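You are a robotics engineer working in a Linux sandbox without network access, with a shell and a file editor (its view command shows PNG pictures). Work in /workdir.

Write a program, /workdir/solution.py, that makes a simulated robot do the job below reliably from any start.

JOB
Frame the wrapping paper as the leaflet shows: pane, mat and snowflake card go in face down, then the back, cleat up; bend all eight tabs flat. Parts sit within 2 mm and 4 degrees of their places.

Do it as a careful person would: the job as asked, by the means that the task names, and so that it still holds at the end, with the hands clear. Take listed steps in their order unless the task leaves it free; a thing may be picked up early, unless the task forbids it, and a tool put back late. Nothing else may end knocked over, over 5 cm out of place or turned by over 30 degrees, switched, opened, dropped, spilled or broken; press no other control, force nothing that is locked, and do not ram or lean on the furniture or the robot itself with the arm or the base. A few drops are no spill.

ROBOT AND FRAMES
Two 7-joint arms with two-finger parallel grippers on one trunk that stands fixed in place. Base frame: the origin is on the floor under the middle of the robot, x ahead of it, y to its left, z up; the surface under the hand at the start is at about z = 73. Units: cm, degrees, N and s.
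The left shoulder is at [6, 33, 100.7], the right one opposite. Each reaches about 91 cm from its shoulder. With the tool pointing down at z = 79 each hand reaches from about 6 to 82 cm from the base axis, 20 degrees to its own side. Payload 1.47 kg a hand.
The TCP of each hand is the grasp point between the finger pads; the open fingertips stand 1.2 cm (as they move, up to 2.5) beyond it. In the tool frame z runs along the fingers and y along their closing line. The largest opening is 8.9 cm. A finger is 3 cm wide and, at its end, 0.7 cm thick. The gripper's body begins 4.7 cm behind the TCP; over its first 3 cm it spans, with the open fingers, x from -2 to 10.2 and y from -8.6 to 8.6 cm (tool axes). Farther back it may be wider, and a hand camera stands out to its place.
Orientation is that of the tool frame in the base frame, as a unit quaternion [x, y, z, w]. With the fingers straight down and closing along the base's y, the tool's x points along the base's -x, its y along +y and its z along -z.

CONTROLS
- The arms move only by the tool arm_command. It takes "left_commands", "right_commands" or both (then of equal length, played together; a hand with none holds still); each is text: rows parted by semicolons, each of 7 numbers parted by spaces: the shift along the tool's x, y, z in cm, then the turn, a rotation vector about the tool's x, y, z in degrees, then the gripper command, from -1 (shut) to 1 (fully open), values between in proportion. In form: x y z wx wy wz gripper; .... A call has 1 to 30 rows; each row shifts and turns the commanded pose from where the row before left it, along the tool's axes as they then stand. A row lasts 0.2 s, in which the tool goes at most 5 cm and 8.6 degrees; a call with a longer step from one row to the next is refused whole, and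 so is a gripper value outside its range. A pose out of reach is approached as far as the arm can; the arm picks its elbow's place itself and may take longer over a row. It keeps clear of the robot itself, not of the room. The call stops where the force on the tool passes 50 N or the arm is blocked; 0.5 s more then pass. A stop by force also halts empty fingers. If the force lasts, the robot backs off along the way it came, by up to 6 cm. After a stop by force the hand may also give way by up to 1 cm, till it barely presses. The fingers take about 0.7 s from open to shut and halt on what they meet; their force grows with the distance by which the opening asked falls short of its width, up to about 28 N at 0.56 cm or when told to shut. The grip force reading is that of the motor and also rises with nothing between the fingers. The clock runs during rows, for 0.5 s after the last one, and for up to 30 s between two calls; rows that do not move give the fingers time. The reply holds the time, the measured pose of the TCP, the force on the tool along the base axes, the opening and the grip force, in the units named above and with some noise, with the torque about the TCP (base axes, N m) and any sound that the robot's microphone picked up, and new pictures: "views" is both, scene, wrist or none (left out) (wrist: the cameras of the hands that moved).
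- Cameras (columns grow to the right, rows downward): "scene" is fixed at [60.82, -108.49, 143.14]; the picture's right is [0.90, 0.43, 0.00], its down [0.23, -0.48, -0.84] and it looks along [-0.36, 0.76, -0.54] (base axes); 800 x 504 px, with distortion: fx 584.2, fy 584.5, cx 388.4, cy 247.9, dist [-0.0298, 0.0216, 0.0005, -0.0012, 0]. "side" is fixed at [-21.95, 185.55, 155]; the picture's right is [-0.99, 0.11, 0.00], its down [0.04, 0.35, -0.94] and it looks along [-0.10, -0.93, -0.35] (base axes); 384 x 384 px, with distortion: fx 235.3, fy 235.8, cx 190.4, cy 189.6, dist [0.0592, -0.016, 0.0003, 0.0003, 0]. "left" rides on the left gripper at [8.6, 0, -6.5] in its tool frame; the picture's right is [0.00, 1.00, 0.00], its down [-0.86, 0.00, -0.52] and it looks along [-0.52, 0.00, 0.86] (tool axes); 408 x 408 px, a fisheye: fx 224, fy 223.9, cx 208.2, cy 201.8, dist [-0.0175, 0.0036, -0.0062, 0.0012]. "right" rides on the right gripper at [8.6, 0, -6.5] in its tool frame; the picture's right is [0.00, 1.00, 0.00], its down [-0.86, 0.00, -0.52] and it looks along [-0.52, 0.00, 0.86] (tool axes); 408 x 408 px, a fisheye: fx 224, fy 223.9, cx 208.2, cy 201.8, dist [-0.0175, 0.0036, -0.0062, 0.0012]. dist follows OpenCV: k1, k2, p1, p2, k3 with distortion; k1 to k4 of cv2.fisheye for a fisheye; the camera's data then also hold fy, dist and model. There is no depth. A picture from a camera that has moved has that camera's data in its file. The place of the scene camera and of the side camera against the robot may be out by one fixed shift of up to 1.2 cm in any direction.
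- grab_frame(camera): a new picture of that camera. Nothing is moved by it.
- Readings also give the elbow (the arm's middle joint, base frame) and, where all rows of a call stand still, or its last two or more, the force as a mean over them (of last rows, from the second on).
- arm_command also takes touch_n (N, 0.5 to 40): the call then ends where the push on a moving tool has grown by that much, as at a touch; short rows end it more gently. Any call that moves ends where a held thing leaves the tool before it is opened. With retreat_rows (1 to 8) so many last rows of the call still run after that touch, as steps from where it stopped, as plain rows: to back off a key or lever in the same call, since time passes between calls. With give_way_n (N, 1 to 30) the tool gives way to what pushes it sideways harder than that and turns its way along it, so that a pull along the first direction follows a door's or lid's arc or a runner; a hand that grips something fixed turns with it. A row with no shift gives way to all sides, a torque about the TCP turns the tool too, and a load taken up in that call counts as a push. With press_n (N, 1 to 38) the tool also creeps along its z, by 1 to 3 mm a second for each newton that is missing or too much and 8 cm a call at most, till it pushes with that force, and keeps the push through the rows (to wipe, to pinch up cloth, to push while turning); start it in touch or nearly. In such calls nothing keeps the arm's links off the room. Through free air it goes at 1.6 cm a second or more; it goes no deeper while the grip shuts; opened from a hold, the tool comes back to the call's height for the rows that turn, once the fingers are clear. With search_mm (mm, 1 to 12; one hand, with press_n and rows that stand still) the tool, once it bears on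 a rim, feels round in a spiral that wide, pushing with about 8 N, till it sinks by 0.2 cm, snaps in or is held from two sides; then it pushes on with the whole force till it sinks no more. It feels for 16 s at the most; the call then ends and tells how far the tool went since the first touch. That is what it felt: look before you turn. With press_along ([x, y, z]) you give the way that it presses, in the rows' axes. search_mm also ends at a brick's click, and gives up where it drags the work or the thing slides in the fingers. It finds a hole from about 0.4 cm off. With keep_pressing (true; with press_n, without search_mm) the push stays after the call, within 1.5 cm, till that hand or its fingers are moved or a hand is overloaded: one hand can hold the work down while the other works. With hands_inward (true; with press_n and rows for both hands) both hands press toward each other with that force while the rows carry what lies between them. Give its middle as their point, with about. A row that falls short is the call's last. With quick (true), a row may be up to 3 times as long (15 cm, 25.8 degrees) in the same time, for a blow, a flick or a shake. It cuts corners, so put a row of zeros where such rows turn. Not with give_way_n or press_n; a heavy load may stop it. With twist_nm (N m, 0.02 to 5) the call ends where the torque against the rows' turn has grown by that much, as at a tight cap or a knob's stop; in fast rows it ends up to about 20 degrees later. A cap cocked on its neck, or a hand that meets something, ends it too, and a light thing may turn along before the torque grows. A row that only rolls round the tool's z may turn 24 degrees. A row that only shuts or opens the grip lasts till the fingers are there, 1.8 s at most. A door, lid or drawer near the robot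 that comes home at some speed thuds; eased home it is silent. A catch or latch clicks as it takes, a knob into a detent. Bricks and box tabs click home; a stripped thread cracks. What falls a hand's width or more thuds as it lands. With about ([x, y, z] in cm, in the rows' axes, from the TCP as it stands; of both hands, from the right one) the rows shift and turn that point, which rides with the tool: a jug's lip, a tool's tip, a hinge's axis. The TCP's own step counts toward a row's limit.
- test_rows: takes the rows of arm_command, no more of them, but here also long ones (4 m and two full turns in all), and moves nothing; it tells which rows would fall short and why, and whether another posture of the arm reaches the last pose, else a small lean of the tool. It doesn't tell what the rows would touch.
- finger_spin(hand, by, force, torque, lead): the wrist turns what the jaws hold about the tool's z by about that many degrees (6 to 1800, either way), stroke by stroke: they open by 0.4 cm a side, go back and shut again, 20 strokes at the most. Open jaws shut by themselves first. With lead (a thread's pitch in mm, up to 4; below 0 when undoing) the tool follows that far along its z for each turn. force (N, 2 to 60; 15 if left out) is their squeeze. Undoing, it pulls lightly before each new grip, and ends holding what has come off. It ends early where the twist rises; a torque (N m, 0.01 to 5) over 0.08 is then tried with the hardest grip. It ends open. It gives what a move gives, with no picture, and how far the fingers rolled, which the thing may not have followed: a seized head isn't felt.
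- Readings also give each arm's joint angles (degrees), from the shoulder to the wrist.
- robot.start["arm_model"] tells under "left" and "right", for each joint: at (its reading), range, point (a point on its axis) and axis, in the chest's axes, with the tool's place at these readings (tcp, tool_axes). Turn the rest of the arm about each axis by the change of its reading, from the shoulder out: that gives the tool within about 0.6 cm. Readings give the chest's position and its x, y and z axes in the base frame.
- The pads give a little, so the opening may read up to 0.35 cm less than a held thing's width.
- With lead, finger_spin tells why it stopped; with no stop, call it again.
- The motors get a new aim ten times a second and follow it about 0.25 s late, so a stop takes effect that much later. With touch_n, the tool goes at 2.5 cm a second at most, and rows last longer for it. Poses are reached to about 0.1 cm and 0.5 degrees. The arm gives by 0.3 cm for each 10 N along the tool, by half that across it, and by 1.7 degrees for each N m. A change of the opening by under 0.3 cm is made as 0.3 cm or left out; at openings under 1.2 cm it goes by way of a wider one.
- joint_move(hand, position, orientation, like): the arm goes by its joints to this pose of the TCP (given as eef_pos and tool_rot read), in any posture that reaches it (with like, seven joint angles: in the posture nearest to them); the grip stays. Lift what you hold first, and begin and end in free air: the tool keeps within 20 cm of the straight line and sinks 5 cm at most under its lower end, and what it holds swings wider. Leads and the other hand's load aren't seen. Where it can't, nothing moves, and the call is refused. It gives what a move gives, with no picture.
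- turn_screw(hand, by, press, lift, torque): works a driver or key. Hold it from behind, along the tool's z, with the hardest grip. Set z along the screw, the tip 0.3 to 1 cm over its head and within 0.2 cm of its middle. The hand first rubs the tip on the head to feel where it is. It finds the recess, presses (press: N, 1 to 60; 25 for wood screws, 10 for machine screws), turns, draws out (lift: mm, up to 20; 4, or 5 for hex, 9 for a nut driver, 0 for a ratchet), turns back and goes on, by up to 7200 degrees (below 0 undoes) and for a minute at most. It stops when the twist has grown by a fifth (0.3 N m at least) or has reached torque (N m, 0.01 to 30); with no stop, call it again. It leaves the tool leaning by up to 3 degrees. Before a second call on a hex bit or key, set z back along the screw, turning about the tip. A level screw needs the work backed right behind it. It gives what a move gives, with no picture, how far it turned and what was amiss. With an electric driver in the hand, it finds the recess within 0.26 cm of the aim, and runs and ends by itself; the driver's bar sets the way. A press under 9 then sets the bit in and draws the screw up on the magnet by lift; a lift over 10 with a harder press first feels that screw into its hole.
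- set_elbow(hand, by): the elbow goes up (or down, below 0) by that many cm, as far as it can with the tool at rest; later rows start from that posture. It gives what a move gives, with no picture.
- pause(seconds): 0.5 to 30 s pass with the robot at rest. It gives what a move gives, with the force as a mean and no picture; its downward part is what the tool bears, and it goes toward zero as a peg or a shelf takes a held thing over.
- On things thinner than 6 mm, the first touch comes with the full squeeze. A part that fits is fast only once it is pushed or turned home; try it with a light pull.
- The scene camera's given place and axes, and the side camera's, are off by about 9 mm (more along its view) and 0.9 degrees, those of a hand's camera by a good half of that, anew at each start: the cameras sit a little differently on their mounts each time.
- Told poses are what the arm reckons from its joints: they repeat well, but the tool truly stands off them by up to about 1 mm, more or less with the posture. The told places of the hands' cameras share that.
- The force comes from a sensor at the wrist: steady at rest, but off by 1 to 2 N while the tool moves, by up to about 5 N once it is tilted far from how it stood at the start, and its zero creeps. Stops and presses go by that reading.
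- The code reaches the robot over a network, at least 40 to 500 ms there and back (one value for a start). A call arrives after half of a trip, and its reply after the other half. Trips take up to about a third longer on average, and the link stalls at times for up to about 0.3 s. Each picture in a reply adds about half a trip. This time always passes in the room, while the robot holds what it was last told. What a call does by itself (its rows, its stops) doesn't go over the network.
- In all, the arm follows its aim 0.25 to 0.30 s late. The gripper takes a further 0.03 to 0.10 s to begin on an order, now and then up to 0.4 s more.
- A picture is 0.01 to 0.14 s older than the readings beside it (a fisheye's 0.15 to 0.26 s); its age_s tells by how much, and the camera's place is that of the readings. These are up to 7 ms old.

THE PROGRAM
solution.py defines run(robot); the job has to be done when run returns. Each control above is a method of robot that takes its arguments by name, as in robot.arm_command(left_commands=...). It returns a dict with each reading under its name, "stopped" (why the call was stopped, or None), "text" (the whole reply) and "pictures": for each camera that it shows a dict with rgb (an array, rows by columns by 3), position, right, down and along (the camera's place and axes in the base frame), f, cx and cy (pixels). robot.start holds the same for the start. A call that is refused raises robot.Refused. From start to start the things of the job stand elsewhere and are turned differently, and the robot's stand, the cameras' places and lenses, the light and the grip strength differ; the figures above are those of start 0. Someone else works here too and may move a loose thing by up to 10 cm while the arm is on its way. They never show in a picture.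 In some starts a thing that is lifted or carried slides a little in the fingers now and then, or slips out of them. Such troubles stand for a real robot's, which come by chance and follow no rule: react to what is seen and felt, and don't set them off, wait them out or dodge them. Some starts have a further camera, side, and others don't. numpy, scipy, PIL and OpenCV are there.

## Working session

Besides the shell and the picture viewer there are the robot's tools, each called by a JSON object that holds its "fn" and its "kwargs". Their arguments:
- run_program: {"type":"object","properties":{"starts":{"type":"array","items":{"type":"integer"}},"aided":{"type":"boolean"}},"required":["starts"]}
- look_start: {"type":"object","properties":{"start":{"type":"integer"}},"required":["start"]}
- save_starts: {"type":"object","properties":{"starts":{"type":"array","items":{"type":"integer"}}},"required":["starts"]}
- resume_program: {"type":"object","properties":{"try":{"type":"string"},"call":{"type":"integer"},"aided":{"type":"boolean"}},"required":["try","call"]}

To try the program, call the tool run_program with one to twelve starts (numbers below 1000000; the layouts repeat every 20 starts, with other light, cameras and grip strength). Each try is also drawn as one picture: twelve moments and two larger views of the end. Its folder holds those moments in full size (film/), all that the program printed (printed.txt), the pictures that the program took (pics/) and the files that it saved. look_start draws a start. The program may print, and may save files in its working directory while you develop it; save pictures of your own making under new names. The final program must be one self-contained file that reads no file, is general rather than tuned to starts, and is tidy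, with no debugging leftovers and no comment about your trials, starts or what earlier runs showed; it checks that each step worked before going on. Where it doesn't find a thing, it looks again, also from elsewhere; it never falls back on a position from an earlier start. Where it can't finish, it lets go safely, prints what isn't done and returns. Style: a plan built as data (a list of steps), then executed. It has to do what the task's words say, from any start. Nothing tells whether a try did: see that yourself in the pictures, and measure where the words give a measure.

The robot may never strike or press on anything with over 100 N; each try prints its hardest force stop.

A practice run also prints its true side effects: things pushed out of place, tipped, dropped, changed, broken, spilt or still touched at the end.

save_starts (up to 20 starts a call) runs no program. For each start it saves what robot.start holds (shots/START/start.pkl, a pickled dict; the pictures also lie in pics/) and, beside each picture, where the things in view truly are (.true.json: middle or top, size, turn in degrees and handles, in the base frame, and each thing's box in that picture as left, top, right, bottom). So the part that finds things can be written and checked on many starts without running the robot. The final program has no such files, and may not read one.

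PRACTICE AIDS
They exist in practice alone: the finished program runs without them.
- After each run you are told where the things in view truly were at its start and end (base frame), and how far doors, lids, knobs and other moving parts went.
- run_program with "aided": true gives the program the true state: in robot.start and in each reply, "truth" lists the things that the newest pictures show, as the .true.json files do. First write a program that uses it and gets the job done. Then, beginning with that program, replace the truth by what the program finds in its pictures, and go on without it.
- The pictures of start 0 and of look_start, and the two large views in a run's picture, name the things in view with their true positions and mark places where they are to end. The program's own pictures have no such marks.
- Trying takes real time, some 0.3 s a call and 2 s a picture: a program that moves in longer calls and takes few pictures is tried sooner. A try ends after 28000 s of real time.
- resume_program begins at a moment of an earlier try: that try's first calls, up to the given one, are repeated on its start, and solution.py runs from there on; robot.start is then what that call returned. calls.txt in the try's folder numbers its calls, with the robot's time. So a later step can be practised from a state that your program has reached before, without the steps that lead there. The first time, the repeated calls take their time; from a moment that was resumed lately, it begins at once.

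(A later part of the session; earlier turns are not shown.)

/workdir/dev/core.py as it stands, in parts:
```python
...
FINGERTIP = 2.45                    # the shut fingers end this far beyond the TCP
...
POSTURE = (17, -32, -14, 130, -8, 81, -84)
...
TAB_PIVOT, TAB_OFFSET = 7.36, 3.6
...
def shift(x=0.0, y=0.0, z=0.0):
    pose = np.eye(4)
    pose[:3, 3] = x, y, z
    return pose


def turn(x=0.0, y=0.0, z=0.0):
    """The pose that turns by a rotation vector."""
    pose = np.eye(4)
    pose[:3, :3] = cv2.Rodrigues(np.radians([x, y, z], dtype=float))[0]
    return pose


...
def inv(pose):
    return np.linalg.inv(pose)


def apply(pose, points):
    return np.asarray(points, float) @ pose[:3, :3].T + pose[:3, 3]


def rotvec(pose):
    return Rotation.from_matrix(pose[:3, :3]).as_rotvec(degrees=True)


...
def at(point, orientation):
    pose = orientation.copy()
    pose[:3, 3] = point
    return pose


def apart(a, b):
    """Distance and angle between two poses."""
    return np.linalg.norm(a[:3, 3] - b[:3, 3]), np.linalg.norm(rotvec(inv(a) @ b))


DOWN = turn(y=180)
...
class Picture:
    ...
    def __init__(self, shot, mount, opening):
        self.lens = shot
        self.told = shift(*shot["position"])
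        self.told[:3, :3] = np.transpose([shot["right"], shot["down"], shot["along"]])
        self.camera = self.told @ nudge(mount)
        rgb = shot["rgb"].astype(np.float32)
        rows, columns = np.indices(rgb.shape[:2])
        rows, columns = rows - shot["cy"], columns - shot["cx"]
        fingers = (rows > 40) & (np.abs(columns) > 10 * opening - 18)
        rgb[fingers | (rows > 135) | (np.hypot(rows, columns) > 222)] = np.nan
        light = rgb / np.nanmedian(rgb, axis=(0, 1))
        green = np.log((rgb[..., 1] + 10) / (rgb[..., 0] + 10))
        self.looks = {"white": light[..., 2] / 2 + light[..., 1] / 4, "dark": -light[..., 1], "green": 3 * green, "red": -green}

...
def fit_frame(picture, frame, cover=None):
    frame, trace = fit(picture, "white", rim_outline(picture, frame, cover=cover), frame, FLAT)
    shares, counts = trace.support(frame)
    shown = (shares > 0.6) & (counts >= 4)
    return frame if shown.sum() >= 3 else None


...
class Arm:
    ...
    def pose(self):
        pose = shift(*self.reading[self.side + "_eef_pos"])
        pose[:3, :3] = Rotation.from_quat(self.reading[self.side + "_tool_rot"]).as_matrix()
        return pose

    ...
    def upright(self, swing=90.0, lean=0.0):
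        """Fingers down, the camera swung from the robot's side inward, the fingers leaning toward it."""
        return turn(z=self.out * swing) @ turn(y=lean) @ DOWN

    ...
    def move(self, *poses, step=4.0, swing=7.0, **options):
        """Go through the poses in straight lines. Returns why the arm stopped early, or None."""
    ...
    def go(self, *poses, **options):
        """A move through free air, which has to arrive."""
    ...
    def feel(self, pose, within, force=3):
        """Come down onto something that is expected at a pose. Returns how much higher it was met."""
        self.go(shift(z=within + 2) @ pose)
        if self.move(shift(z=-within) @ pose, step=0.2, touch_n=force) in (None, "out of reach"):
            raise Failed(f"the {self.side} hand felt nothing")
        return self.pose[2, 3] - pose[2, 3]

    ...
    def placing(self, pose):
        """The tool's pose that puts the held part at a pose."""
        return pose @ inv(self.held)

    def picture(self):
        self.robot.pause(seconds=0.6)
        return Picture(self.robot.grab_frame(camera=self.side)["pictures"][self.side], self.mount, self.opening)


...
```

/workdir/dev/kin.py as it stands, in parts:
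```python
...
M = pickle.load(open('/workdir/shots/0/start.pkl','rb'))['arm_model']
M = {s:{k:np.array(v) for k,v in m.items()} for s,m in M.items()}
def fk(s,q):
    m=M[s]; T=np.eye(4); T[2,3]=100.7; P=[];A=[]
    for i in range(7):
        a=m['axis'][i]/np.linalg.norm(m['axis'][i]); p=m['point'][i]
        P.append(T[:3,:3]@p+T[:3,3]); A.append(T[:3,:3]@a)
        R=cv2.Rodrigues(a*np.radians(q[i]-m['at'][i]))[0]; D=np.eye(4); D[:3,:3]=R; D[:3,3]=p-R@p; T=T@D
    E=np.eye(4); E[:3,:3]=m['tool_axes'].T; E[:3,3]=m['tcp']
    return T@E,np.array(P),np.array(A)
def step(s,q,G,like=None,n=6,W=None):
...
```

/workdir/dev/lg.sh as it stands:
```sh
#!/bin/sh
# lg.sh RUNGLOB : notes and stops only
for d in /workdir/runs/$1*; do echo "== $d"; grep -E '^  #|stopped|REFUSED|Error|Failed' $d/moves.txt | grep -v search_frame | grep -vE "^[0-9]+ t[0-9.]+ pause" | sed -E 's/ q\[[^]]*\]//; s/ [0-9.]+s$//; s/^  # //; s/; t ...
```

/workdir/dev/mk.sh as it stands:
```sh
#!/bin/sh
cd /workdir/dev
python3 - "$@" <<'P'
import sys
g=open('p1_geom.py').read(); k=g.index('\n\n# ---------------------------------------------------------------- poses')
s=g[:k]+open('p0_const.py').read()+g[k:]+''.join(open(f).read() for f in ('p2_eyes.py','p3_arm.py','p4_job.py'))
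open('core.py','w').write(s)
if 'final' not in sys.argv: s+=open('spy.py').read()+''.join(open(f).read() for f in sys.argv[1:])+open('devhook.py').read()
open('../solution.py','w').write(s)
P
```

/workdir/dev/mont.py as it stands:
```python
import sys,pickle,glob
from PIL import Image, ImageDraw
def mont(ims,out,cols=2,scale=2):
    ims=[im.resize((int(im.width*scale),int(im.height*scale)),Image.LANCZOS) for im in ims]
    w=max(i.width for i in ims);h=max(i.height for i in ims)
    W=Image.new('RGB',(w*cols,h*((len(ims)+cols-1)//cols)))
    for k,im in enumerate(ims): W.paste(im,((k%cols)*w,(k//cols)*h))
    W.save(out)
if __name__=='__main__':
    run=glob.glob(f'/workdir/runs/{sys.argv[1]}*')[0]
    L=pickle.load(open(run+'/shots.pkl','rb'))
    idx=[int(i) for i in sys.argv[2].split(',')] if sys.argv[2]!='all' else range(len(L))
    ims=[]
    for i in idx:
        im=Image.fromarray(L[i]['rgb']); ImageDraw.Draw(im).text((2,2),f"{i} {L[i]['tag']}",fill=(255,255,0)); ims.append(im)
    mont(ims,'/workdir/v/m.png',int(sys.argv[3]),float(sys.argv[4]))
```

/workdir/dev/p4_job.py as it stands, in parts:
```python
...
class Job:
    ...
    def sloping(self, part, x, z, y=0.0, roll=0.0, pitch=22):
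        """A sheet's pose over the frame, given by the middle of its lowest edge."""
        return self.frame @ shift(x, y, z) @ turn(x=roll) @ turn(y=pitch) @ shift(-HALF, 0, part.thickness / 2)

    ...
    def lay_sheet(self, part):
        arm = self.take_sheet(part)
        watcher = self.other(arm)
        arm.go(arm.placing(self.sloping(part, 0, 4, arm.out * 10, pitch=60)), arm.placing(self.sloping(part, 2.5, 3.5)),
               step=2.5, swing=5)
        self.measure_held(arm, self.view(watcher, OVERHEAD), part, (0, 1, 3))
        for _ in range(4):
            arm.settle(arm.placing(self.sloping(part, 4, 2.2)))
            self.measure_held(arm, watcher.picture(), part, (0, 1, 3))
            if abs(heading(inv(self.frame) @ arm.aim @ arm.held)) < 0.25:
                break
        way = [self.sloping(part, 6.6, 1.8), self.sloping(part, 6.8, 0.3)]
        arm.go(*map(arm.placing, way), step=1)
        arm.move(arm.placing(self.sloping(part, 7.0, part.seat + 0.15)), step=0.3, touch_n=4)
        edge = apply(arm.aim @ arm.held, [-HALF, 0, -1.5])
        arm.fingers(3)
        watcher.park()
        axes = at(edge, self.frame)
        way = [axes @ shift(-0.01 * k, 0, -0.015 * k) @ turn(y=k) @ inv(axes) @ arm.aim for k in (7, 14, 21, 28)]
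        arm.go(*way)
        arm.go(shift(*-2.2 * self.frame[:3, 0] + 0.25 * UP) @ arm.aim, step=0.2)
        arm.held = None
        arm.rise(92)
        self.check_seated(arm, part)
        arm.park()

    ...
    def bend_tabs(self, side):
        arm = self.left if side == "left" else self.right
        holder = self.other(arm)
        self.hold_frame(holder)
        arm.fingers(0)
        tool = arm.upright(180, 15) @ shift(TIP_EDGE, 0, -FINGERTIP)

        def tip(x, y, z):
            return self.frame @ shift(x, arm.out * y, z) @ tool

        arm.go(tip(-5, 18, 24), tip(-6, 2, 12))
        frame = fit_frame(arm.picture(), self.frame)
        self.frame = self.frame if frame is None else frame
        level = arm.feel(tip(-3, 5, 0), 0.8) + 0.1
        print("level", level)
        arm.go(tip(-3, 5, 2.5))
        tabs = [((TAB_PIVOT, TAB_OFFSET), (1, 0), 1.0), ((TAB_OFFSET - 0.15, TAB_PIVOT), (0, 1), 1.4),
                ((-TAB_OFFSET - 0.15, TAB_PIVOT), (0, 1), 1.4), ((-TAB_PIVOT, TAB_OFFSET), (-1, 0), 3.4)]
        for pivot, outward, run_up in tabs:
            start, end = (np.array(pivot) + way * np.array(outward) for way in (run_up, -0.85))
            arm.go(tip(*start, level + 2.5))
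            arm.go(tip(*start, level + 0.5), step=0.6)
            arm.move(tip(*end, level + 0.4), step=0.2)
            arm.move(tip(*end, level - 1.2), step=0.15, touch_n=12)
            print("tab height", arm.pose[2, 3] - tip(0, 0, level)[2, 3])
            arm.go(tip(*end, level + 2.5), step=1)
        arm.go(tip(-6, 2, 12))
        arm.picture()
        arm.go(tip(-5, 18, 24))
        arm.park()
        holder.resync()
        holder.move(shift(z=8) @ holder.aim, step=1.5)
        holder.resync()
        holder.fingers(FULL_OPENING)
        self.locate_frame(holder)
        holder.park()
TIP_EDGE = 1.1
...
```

```bash
cd /workdir/dev; cat kin.py chk.py; cat t5.py; ls ../runs/017*22*; ./lg.sh 017_start22 200 | tail -40
```

```text
import numpy as np, pickle, cv2
from scipy.spatial.transform import Rotation as Rot
M = pickle.load(open('/workdir/shots/0/start.pkl','rb'))['arm_model']
M = {s:{k:np.array(v) for k,v in m.items()} for s,m in M.items()}
def fk(s,q):
    m=M[s]; T=np.eye(4); T[2,3]=100.7; P=[];A=[]
    for i in range(7):
        a=m['axis'][i]/np.linalg.norm(m['axis'][i]); p=m['point'][i]
        P.append(T[:3,:3]@p+T[:3,3]); A.append(T[:3,:3]@a)
        R=cv2.Rodrigues(a*np.radians(q[i]-m['at'][i]))[0]; D=np.eye(4); D[:3,:3]=R; D[:3,3]=p-R@p; T=T@D
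    E=np.eye(4); E[:3,:3]=m['tool_axes'].T; E[:3,3]=m['tcp']
    return T@E,np.array(P),np.array(A)
def step(s,q,G,like=None,n=6,W=None):
    q=np.array(q,float); lo,hi=M[s]['range'].T
    for _ in range(n):
        T,P,A=fk(s,q)
        e=np.r_[(G[:3,3]-T[:3,3])/30,Rot.from_matrix(G[:3,:3]@T[:3,:3].T).as_rotvec()]
        if like is None and np.abs(e).max()<1e-4: break
        J=np.vstack([np.cross(A,T[:3,3]-P).T/30,A.T])
        Ji=J.T@np.linalg.inv(J@J.T+1e-4*np.eye(6)); d=Ji@e
        if like is not None: d+=(np.eye(7)-Ji@J)@np.radians(np.array(like)-q)*.5
        d*=min(1,.3/max(np.abs(d).max(),1e-9)); q=np.clip(q+np.degrees(d),lo,hi)
    return q
if __name__=='__main__':
    import re
    from p1_geom import *
    def tool(side,pitch): return turn(y=-(90-pitch))@turn(z=90 if side=='left' else -90)@DOWN
    def path(s,q,G):
        T=fk(s,q)[0]; w=rotvec(inv(T)@G)
        for t in np.linspace(0,1,40)[1:]: q=step(s,q,at(T[:3,3]+t*(G[:3,3]-T[:3,3]),T@turn(*w*t)))
        print(np.round(q,1)); return q
    q=[27.0, 28.7, -19.4, 82.0, 10.4, 78.4, -83.6]
    q=path('left',q,at([49.88,-3,96.87],tool('left',80))); print([53.4, 13.3, -13.0, 102.7, -4.0, 56.7, -47.0])
    q=path('left',q,at([45,-3,84.66],tool('left',22))); print([80.9, 20.2, -21.9, 133.1, -104.1, 50.4, 63.2])
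    q=[131.5, -44.3, -70.6, 136.5, -87.1, 72.1, 11.9]
    q=path('right',q,at([50.6,-33.7,92],turn(z=-112)@DOWN)); print([100.3, -66.5, -75.8, 120.9, -62.3, 89.4, -24.0])
    q=path('right',q,at([50.6,-33.7,77],turn(z=-112)@DOWN)); print([103.2, -73.5, -95.3, 127.1, -79.4, 76.2, -19.9])
    q=path('right',q,at([52.55,-2.95,82],turn(z=-90)@DOWN)); print([153.6, -71.3, -95.6, 101.6, -72.5, 81.0, -16.7])
import numpy as np, json, sys, pickle
from kin import fk, step, M
from p1_geom import *
CAM=np.array([8.6,0,-6.5])
class A:
    def __init__(s,side): s.s=side; s.out=1 if side=='left' else -1; s.q=None; s.rep={}
    def up(s,swing=90,lean=0): return turn(z=s.out*swing)@turn(y=lean)@DOWN
    def cam(s,p,o): return at(p,o)@shift(*-CAM)
    def post(s,G,like):
        q=np.array(like,float); q=step(s.s,q,G,like=like,n=60); s.q=step(s.s,q,G,n=10)
    def go(s,name,*Gs):
        lo,hi=M[s.s]['range'].T; r=s.rep.setdefault(name,[99,99,0,99])
        for G in Gs:
            T=fk(s.s,s.q)[0]; w=rotvec(inv(T)@G); n=int(max(2,np.linalg.norm(G[:3,3]-T[:3,3])/2,np.linalg.norm(w)/4))
            for t in np.linspace(0,1,n+1)[1:]:
                g=at(T[:3,3]+t*(G[:3,3]-T[:3,3]),T@turn(*w*t)); s.q=step(s.s,s.q,g)
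                E,P,Ax=fk(s.s,s.q); J=np.vstack([np.cross(Ax,E[:3,3]-P).T/30,Ax.T])
                r[0]=min(r[0],(s.q-lo).min(),(hi-s.q).min()); r[1]=min(r[1],np.linalg.svd(J)[1][-1]); r[2]=max(r[2],apart(E,g)[0]); r[3]=min(r[3],P[3][2],P[5][2])
        r[4:]=[np.round(s.q).astype(int).tolist()]
def flow(st,like,side):
    K={t['name']:t for c in ('scene','left','right') for t in json.load(open(f'../shots/{st}/pics/000_{c}.true.json'))['things']}
    F=shift(*K['white picture frame']['centre'][:2],76.15); a=A(side); o=a.out
    home=at([38,o*34,106],a.up())
    def H(): a.post(home,like)
    over=a.cam(apply(F,[2,o*1,26]),a.up(90,15))
    H(); a.go('survey',at([36,o*22,108],a.up(30)))
    for cam,R in (([-5,2,25],turn(z=o*25)@DOWN),([0,14,27],a.up(90,35)),([0,0,23],a.up(180,28))):
        a.go('calib',a.cam(apply(F,[cam[0],o*cam[1],cam[2]]),R))
    a.go('calib',over,home)
    H(); a.go('over',over,home)
    for name,sd in (('clear pane','left'),('green window mat','left'),('snowflake paper card','right')):
        if sd!=side: continue
        n=name.split()[-1]; H(); c=np.array(K[name]['centre']); foot=c+[-.73,0,-7.1]
        G=shift(-14.9)@turn(y=-90)@a.up()
        def at_foot(p,pitch): return shift(*p)@turn(y=pitch)@G
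        a.go(n+' look',a.cam(c+[-10,0,24],a.up(90,15)))
        a.go(n+' grip',at_foot(foot+[0,0,4],PG),at_foot(foot,PG),at_foot(foot+[0,0,4],PG-2))
        a.go(n+' carry',at_foot(apply(F,[0,o*10,4]),60),at_foot(apply(F,[2.5,0,3.5]),22))
        a.go(n+' put',at_foot(apply(F,[7,0,-1]),22)); N=apply(F,[-7,0,4])
        T=shift(*N)@turn(y=28)@shift(*-N)@at_foot(apply(F,[7,0,-1]),22)
        a.go(n+' put',T,shift(-1.5,0,0)@T,shift(-1.5,0,10)@T); a.go(n+' check',over,home)
    if side=='right':
        H(); c=np.array(K['cleated frame back']['centre']); yaw=K['cleated frame back']['yaw']; R=a.up((-yaw-20)%180+20)
        a.go('back',a.cam(c+[0,0,26],a.up(90,15)),at([*c[:2],86],R),at([*c[:2],77],R),at([*c[:2],84],R),at(apply(F,[0,-3,8]),a.up()),at(apply(F,[0,0,2.5]),a.up()),over,home)
    H(); R=turn(y=-LEAN)@a.up(SW); tip=lambda p:at(apply(F,p),R)@shift(z=-2.45)
    a.go('tabs',at(apply(F,[-5,o*20,20]),turn(y=-LEAN)@a.up(180)),tip([0,o*8,10]),tip([0,o*8,0]),tip([0,o*8,4]),tip([9,o*3.6,4]),tip([9,o*3.6,0]),tip([-9,o*3.6,4]),tip([-9,o*3.6,0]),tip([0,o*15,15]))
    return a.rep
PG=float(sys.argv[2]); SW=float(sys.argv[3]); LEAN=float(sys.argv[4]); like=eval(sys.argv[1])
for side in ('left','right'):
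    lk=np.array(like,float)
    R={st:flow(st,lk,side) for st in range(20)}
    print(side)
    for n in R[0]:
        v=np.array([R[s][n][:4] for s in R]); S=list(R)
        print(f' {n:12s} margin {v[:,0].min():4.0f}({S[v[:,0].argmin()]}) sing {v[:,1].min():.3f}({S[v[:,1].argmin()]}) err {v[:,2].max():.2f}({S[v[:,2].argmax()]}) low {v[:,3].min():.0f}',R[0][n][4])
import pickle,glob,sys
from core import *
for run in sorted(glob.glob(f'../runs/{sys.argv[1]}*')):
    L=pickle.load(open(run+'/shots.pkl','rb'))[:11]
    c=[t for p in L for t in p['truth'] if 'picture frame' in t['name']][0]['centre']; F=shift(*c[:2],76.15); views=[]
    for p in L[1:]:
        pic=Picture(p,np.zeros(6),8.9); P=search_frame(pic,F,3)
        P,T=fit(pic,'white',rim_outline(pic,P,empty=True),P,(1,1,1,1,1,3)); views.append((int(p['cam']=='right'),pic.camera,P))
        m=inv(pic.told)@F@inv(P)@pic.told
        if len(sys.argv)>2: print(p['cam'],m[:3,3].round(2),rotvec(m).round(2),T.support(P)[0].round(2),np.median(np.abs(T.misses(P))).round(2))
    for hk in (False,True):
        Fr,mo,miss=solve_mounts(views,F,hk); print(run[-7:],(Fr[:3,3]-F[:3,3]).round(2),round(heading(Fr),2),mo.round(2).tolist(),round(miss,2))
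calls.txt
film
film.png
moves.txt
pics
printed.txt
shots.pkl
solution.py
== /workdir/runs/017_start22
mounts [52.38, -8.06, 76.12] h-0.04 true [52.4, -8.0, 75.0] y-90.0 t0 [[-0.11, -0.02, -0.02, -0.25, -0.08, 0.04], [-0.2, -0.3, -1.44, 0.21, -0.32, 0.53]] miss 0.13
43 t63.0 arm_c r [44.52, -8.01, 78.6] F[-0.3, -0.2, 0.0] w0.0 stopped in row 16 (right hand): the force on the tool changed by as much as was asked; the 
mounts [52.38, -8.06, 76.15] h-0.04 true [52.4, -8.0, 75.0] y-90.0 t0 [[-0.11, -0.01, -0.05, -0.25, -0.08, 0.04], [-0.2, -0.29, -1.47, 0.21, -0.33, 0.53]] miss 0.13
find_standing pane [45.45, 14.94, 81.71] h-0.10 true [45.3, 15.0, 81.5] y-90.0 t97
find_standing pane [45.42, 14.95, 81.71] h-0.44 true [45.3, 15.0, 81.5] y-90.0 t97
find_held pane [48.26, -7.96, 82.47] h-0.04 true [48.3, -7.9, 82.5] y-90.0 t22
fit_frame frame [52.36, -8.03, 76.15] h-0.07 true [52.4, -8.0, 75.0] y-90.0 t0
find_held pane [49.67, -8.05, 81.16] h-0.09 true [49.7, -8.0, 81.1] y-90.0 t22
fit_frame frame [52.36, -8.03, 76.15] h-0.04 true [52.4, -8.0, 75.0] y-90.0 t0
fit_frame frame [52.47, -8.04, 76.15] h-0.06 true [52.5, -8.0, 75.0] y-90.0 t0
find_standing mat [60.69, 14.69, 81.51] h6.75 true [60.3, 15.0, 81.5] y-90.0 t98
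find_standing mat [60.45, 14.93, 81.18] h-0.12 true [60.3, 15.0, 81.5] y-90.0 t98
find_held mat [48.36, -8.0, 82.64] h-0.42 true [48.4, -7.9, 82.5] y-91.0 t22
fit_frame frame [52.46, -8.02, 76.15] h-0.05 true [52.5, -8.0, 75.0] y-90.0 t0
find_held mat [49.84, -8.06, 81.18] h-0.07 true [49.9, -8.0, 81.0] y-90.0 t22
fit_frame frame [52.46, -8.01, 76.15] h-0.05 true [52.5, -8.0, 75.0] y-90.0 t0
fit_frame frame [52.46, -8.07, 76.15] h-0.10 true [52.5, -8.0, 75.0] y-90.0 t0
find_standing card NONE
find_standing card [62.59, -31.04, 81.58] h-0.27 true [62.3, -31.0, 81.5] y-90.0 t97
find_standing card [62.53, -31.0, 81.71] h-0.77 true [62.3, -31.0, 81.5] y-90.0 t97
find_held card [48.3, -7.98, 82.18] h0.43 true [48.4, -7.9, 82.4] y-89.0 t22
fit_frame frame [52.49, -8.04, 76.15] h-0.21 true [52.5, -8.0, 75.0] y-90.0 t0
find_held card [49.85, -8.02, 81.18] h-0.15 true [49.9, -8.0, 81.4] y-90.0 t22
fit_frame frame [52.48, -8.04, 76.15] h-0.15 true [52.5, -8.0, 75.0] y-90.0 t0
fit_frame frame [52.47, -8.02, 76.15] h-0.06 true [52.5, -8.0, 75.0] y-90.0 t0
find_back back [42.17, -36.02, 74.05] h99.51 true [42.2, -36.0, 74.7] y-170.0 t0
find_back back [42.16, -36.0, 74.05] h-80.49 true [42.2, -36.0, 74.7] y-170.0 t0
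find_held back [52.4, -10.48, 79.84] h-0.04 true [52.4, -10.4, 80.5] y-90.0 t0
fit_frame frame [52.48, -8.1, 76.15] h-0.06 true [52.5, -8.0, 75.0] y-90.0 t0
find_held back NONE
EXC Traceback (most recent call last):
    raise Failed(f"the {part.name} is not seen in the fingers")
<run_path>.Failed: the back is not seen in the fingers
```

```bash
cd /workdir/dev; grep PIC ../runs/017_start22/moves.txt | tail -5; python3 - <<'P'
import pickle
L=pickle.load(open('/workdir/runs/017_start22/shots.pkl','rb')); print(len(L))
P
tail -22 ../runs/017_start22/moves.txt | cut -c1-200; python3 mont.py 017_start22 -2,-1 2 1.5
```

```text
150 PIC 26 right 
156 PIC 27 right 
160 PIC 28 right 
168 PIC 29 right 
172 PIC 30 right 
31
  # search_frame frame [52.47, -8.02, 76.15] h-0.06 true [52.5, -8.0, 75.0] y-90.0 t0 0.0s
  # fit_frame frame [52.48, -8.1, 76.15] h-0.06 true [52.5, -8.0, 75.0] y-90.0 t0 0.0s
169 t247.5 arm_c r [52.45, -10.58, 82.74] F[0.0, 0.0, -0.6] w1.59 q[18, 19, 7, 116, -3, 44, -63]  
170 t248.3 arm_c r [52.48, -10.55, 82.43] F[-0.1, 0.1, -0.2] w1.59 q[19, 19, 7, 116, -3, 43, -62]  
171 t249.5 pause l [38.02, 33.98, 106.0] F[-0.3, 0.0, 0.3] w3.0 q[17, -32, -14, 130, -7, 81, -83]  
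171 t249.5 pause r [52.48, -10.55, 82.45] F[-0.1, 0.0, -0.3] w1.59 q[19, 19, 7, 116, -3, 43, -62]  
172 PIC 30 right 
  # find_held back NONE 0.0s
  # EXC Traceback (most recent call last):
  File "solution.py", line 765, in run
    try: _run(spy)
         ~~~~^^^^^
  File "solution.py", line 707, in run
    action(job, *arguments)
    ~~~~~~^^^^^^^^^^^^^^^^^
  File "solution.py", line 626, in lay_back
    self.measure_held(arm, arm.picture(), BACK, (1, 0, 2) if arm is self.right else (3, 0, 2))
    ~~~~~~~~~~~~~~~~~^^^^^^^^^^^^^^^^^^^^^^^^^^^^^^^^^^^^^^^^^^^^^^^^^^^^^^^^^^^^^^^^^^^^^^^^^
  File "solution.py", line 548, in measure_held
    raise Failed(f"the {part.name} is not seen in the fingers")
<run_path>.Failed: the back is not seen in the fingers
```

View /workdir/v/m.png

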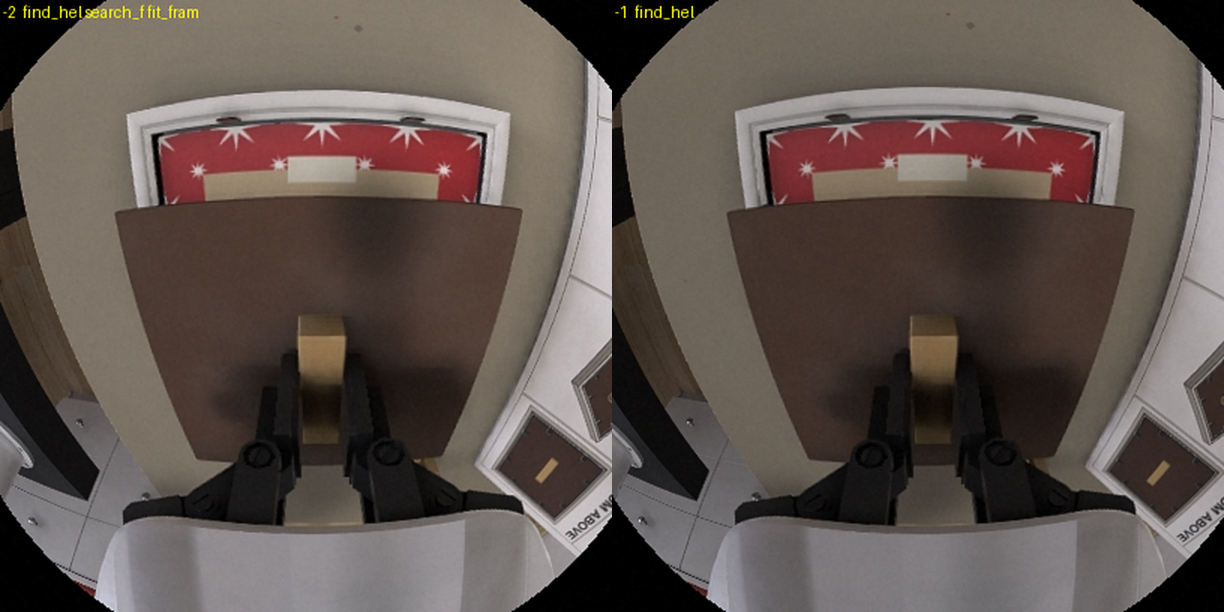

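```bash
cd /workdir/dev; sed -i 's/"dark": -light\[..., 1\]/"dark": -light[..., 0] * 0.75 - light[..., 1] * 0.25/' p2_eyes.py; ./mk.sh
cat > t7.py <<'P'
from kin import *
from core import *
import json
def frame(st): return [t for c in ('scene','left','right') for t in json.load(open(f'../shots/{st}/pics/000_{c}.true.json'))['things'] if 'picture frame' in t['name']][0]['centre'][:2]
FR=sorted({tuple(frame(s)) for s in range(20)})
def run(side,Fxy,dx,way,like):
    o=1 if side=='left' else -1; F=shift(*Fxy,76.15); up=lambda s=90,l=0: turn(z=o*s)@turn(y=l)@DOWN
    G=shift(-14.9)@turn(y=-90)@up(); P=lambda x,y,z,p: F@shift(x,o*y,z)@turn(y=p)@G
    h=at([38,o*34,106],up()); q=step(side,step(side,like,h,like=like,n=60),h,n=10); w=[99,99,99]; lo,hi=M[side]['range'].T
    put=way[-1][3]; N=apply(F,[7-14.4*np.cos(np.radians(put)),0,14.4*np.sin(np.radians(put))-1])
    end=P(7,0,-1,put); end2=shift(*N)@turn(y=28)@shift(*-N)@end
    for g in [P(dx-.8,23,3,87),P(dx-.8,23,-1.7,94),P(dx-.8,23,2.3,87)]+[P(*v) for v in way]+[end,end2]:
        T=fk(side,q)[0]; r=rotvec(inv(T)@g); n=int(max(2,apart(T,g)[0]/2,apart(T,g)[1]/4))
        for t in np.linspace(0,1,n+1)[1:]:
            gg=at(T[:3,3]+t*(g[:3,3]-T[:3,3]),T@turn(*r*t)); q=step(side,q,gg); w=np.minimum(w,[min((q-lo).min(),(hi-q).min()),q[5],-apart(fk(side,q)[0],gg)[0]])
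    return w
print(FR)
like=list(POSTURE)
for name,way in (('a',lambda f:[(3,0,4,85),(4,0,3.5,22)]),('b',lambda f:[(min(5,56-f[0]),0,4,85),(4,0,3.5,22)]),('c',lambda f:[(min(5,56-f[0]),0,4,80),(4,0,4,50),(4,0,3.5,22)])):
  for side,dx in (('left',-7.1),('left',7.9),('right',9.9)):
    W=np.array([run(side,f,dx,way(f),like) for f in FR]); print(name,side,dx,[(round(W[:,i].min(),1),FR[W[:,i].argmin()]) for i in range(3)])
P
python3 t7.py 2>&1 | sed 's/np.float64//g'
```

```text
[(42.4, 2.0), (47.4, -8.0), (47.4, -3.0), (47.4, 2.0), (47.4, 7.0), (52.4, -8.0), (52.4, -3.0), (52.4, 2.0), (52.4, 7.0), (57.4, -8.0), (57.4, -3.0), (57.4, 7.0), (57.4, 12.0), (62.4, 7.0)]
a left -7.1 [((23.8), (47.4, 7.0)), ((-20.6), (62.4, 7.0)), ((-0.0), (62.4, 7.0))]
a left 7.9 [((23.8), (47.4, 7.0)), ((-15.1), (62.4, 7.0)), ((-0.0), (47.4, 7.0))]
a right 9.9 [((22.2), (47.4, -8.0)), ((-3.2), (62.4, 7.0)), ((-0.0), (62.4, 7.0))]
b left -7.1 [((23.8), (47.4, 7.0)), ((11.1), (62.4, 7.0)), ((-0.0), (47.4, 7.0))]
b left 7.9 [((23.8), (47.4, 7.0)), ((8.7), (62.4, 7.0)), ((-0.0), (52.4, 7.0))]
b right 9.9 [((22.2), (47.4, -8.0)), ((15.2), (62.4, 7.0)), ((-0.0), (47.4, -8.0))]
c left -7.1 [((23.8), (47.4, 7.0)), ((10.7), (62.4, 7.0)), ((-0.0), (42.4, 2.0))]
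c left 7.9 [((23.8), (47.4, 7.0)), ((7.7), (62.4, 7.0)), ((-0.0), (52.4, 2.0))]
c right 9.9 [((22.2), (47.4, -8.0)), ((14.5), (62.4, 7.0)), ((-0.0), (52.4, -3.0))]
```

```bash
cd /workdir/dev; python3 - <<'P'
s=open('p4_job.py').read()
s=s.replace("""        arm.go(arm.placing(self.sloping(part, 0, 4, arm.out * 10, pitch=60)), arm.placing(self.sloping(part, 2.5, 3.5)),
               step=2.5, swing=5)""","""        ahead = min(5, 56 - self.frame[0, 3])
        arm.go(arm.placing(self.sloping(part, ahead, 4, pitch=85)), arm.placing(self.sloping(part, 4, 3.5)), step=2.5, swing=5)""")
a=s.index("        tool = arm.upright(180, 15)"); b=s.index("        arm.go(tip(-6, 2, 12))\n        arm.picture()")
s=s[:a]+'''
        def tip(x, y, z, lean=None):
            spot = self.frame @ shift(x, arm.out * y, z)
            if lean is None:
                lean = np.clip(2.5 * (np.hypot(spot[0, 3] - 6, spot[1, 3] - arm.out * 33) - 66), 0, 25)
            return spot @ arm.upright(180, lean) @ shift(TIP_EDGE, 0, -FINGERTIP)

        arm.go(tip(-5, 18, 24, 15), tip(-6, 2, 12, 15))
        frame = fit_frame(arm.picture(), self.frame)
        self.frame = self.frame if frame is None else frame
        level = arm.feel(tip(-3.5, 5, 0), 0.8) + 0.1
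        print("level", level)
        arm.go(tip(-3.5, 5, 2.5))
        tabs = [((TAB_PIVOT + 1, TAB_OFFSET), (TAB_PIVOT - 0.85, TAB_OFFSET)),
                ((TAB_OFFSET - 0.5, TAB_PIVOT + 1.4), (TAB_OFFSET - 0.5, TAB_PIVOT - 0.85)),
                ((-TAB_OFFSET - 0.5, TAB_PIVOT + 1.4), (-TAB_OFFSET - 0.5, TAB_PIVOT - 0.85)),
                ((-TAB_PIVOT - 3.4, TAB_OFFSET), (-TAB_PIVOT + 0.6, TAB_OFFSET))]
        for start, end in tabs:
            arm.go(tip(*start, level + 2.5))
            arm.go(tip(*start, level + 0.7), step=0.6)
            arm.move(tip(*end, level + 0.4), step=0.2)
            arm.move(tip(*end, level - 1.2), step=0.15, touch_n=12)
            print("tab height", arm.pose[2, 3] - tip(*end, level)[2, 3])
            arm.go(tip(*end, level + 2.5), step=1)
'''+s[b:].replace("tip(-6, 2, 12)","tip(-6, 2, 12, 15)").replace("tip(-5, 18, 24)","tip(-5, 18, 24, 15)")
open('p4_job.py','w').write(s)
P
./mk.sh; python3 -c "import core"
```

```text
(no output)
```

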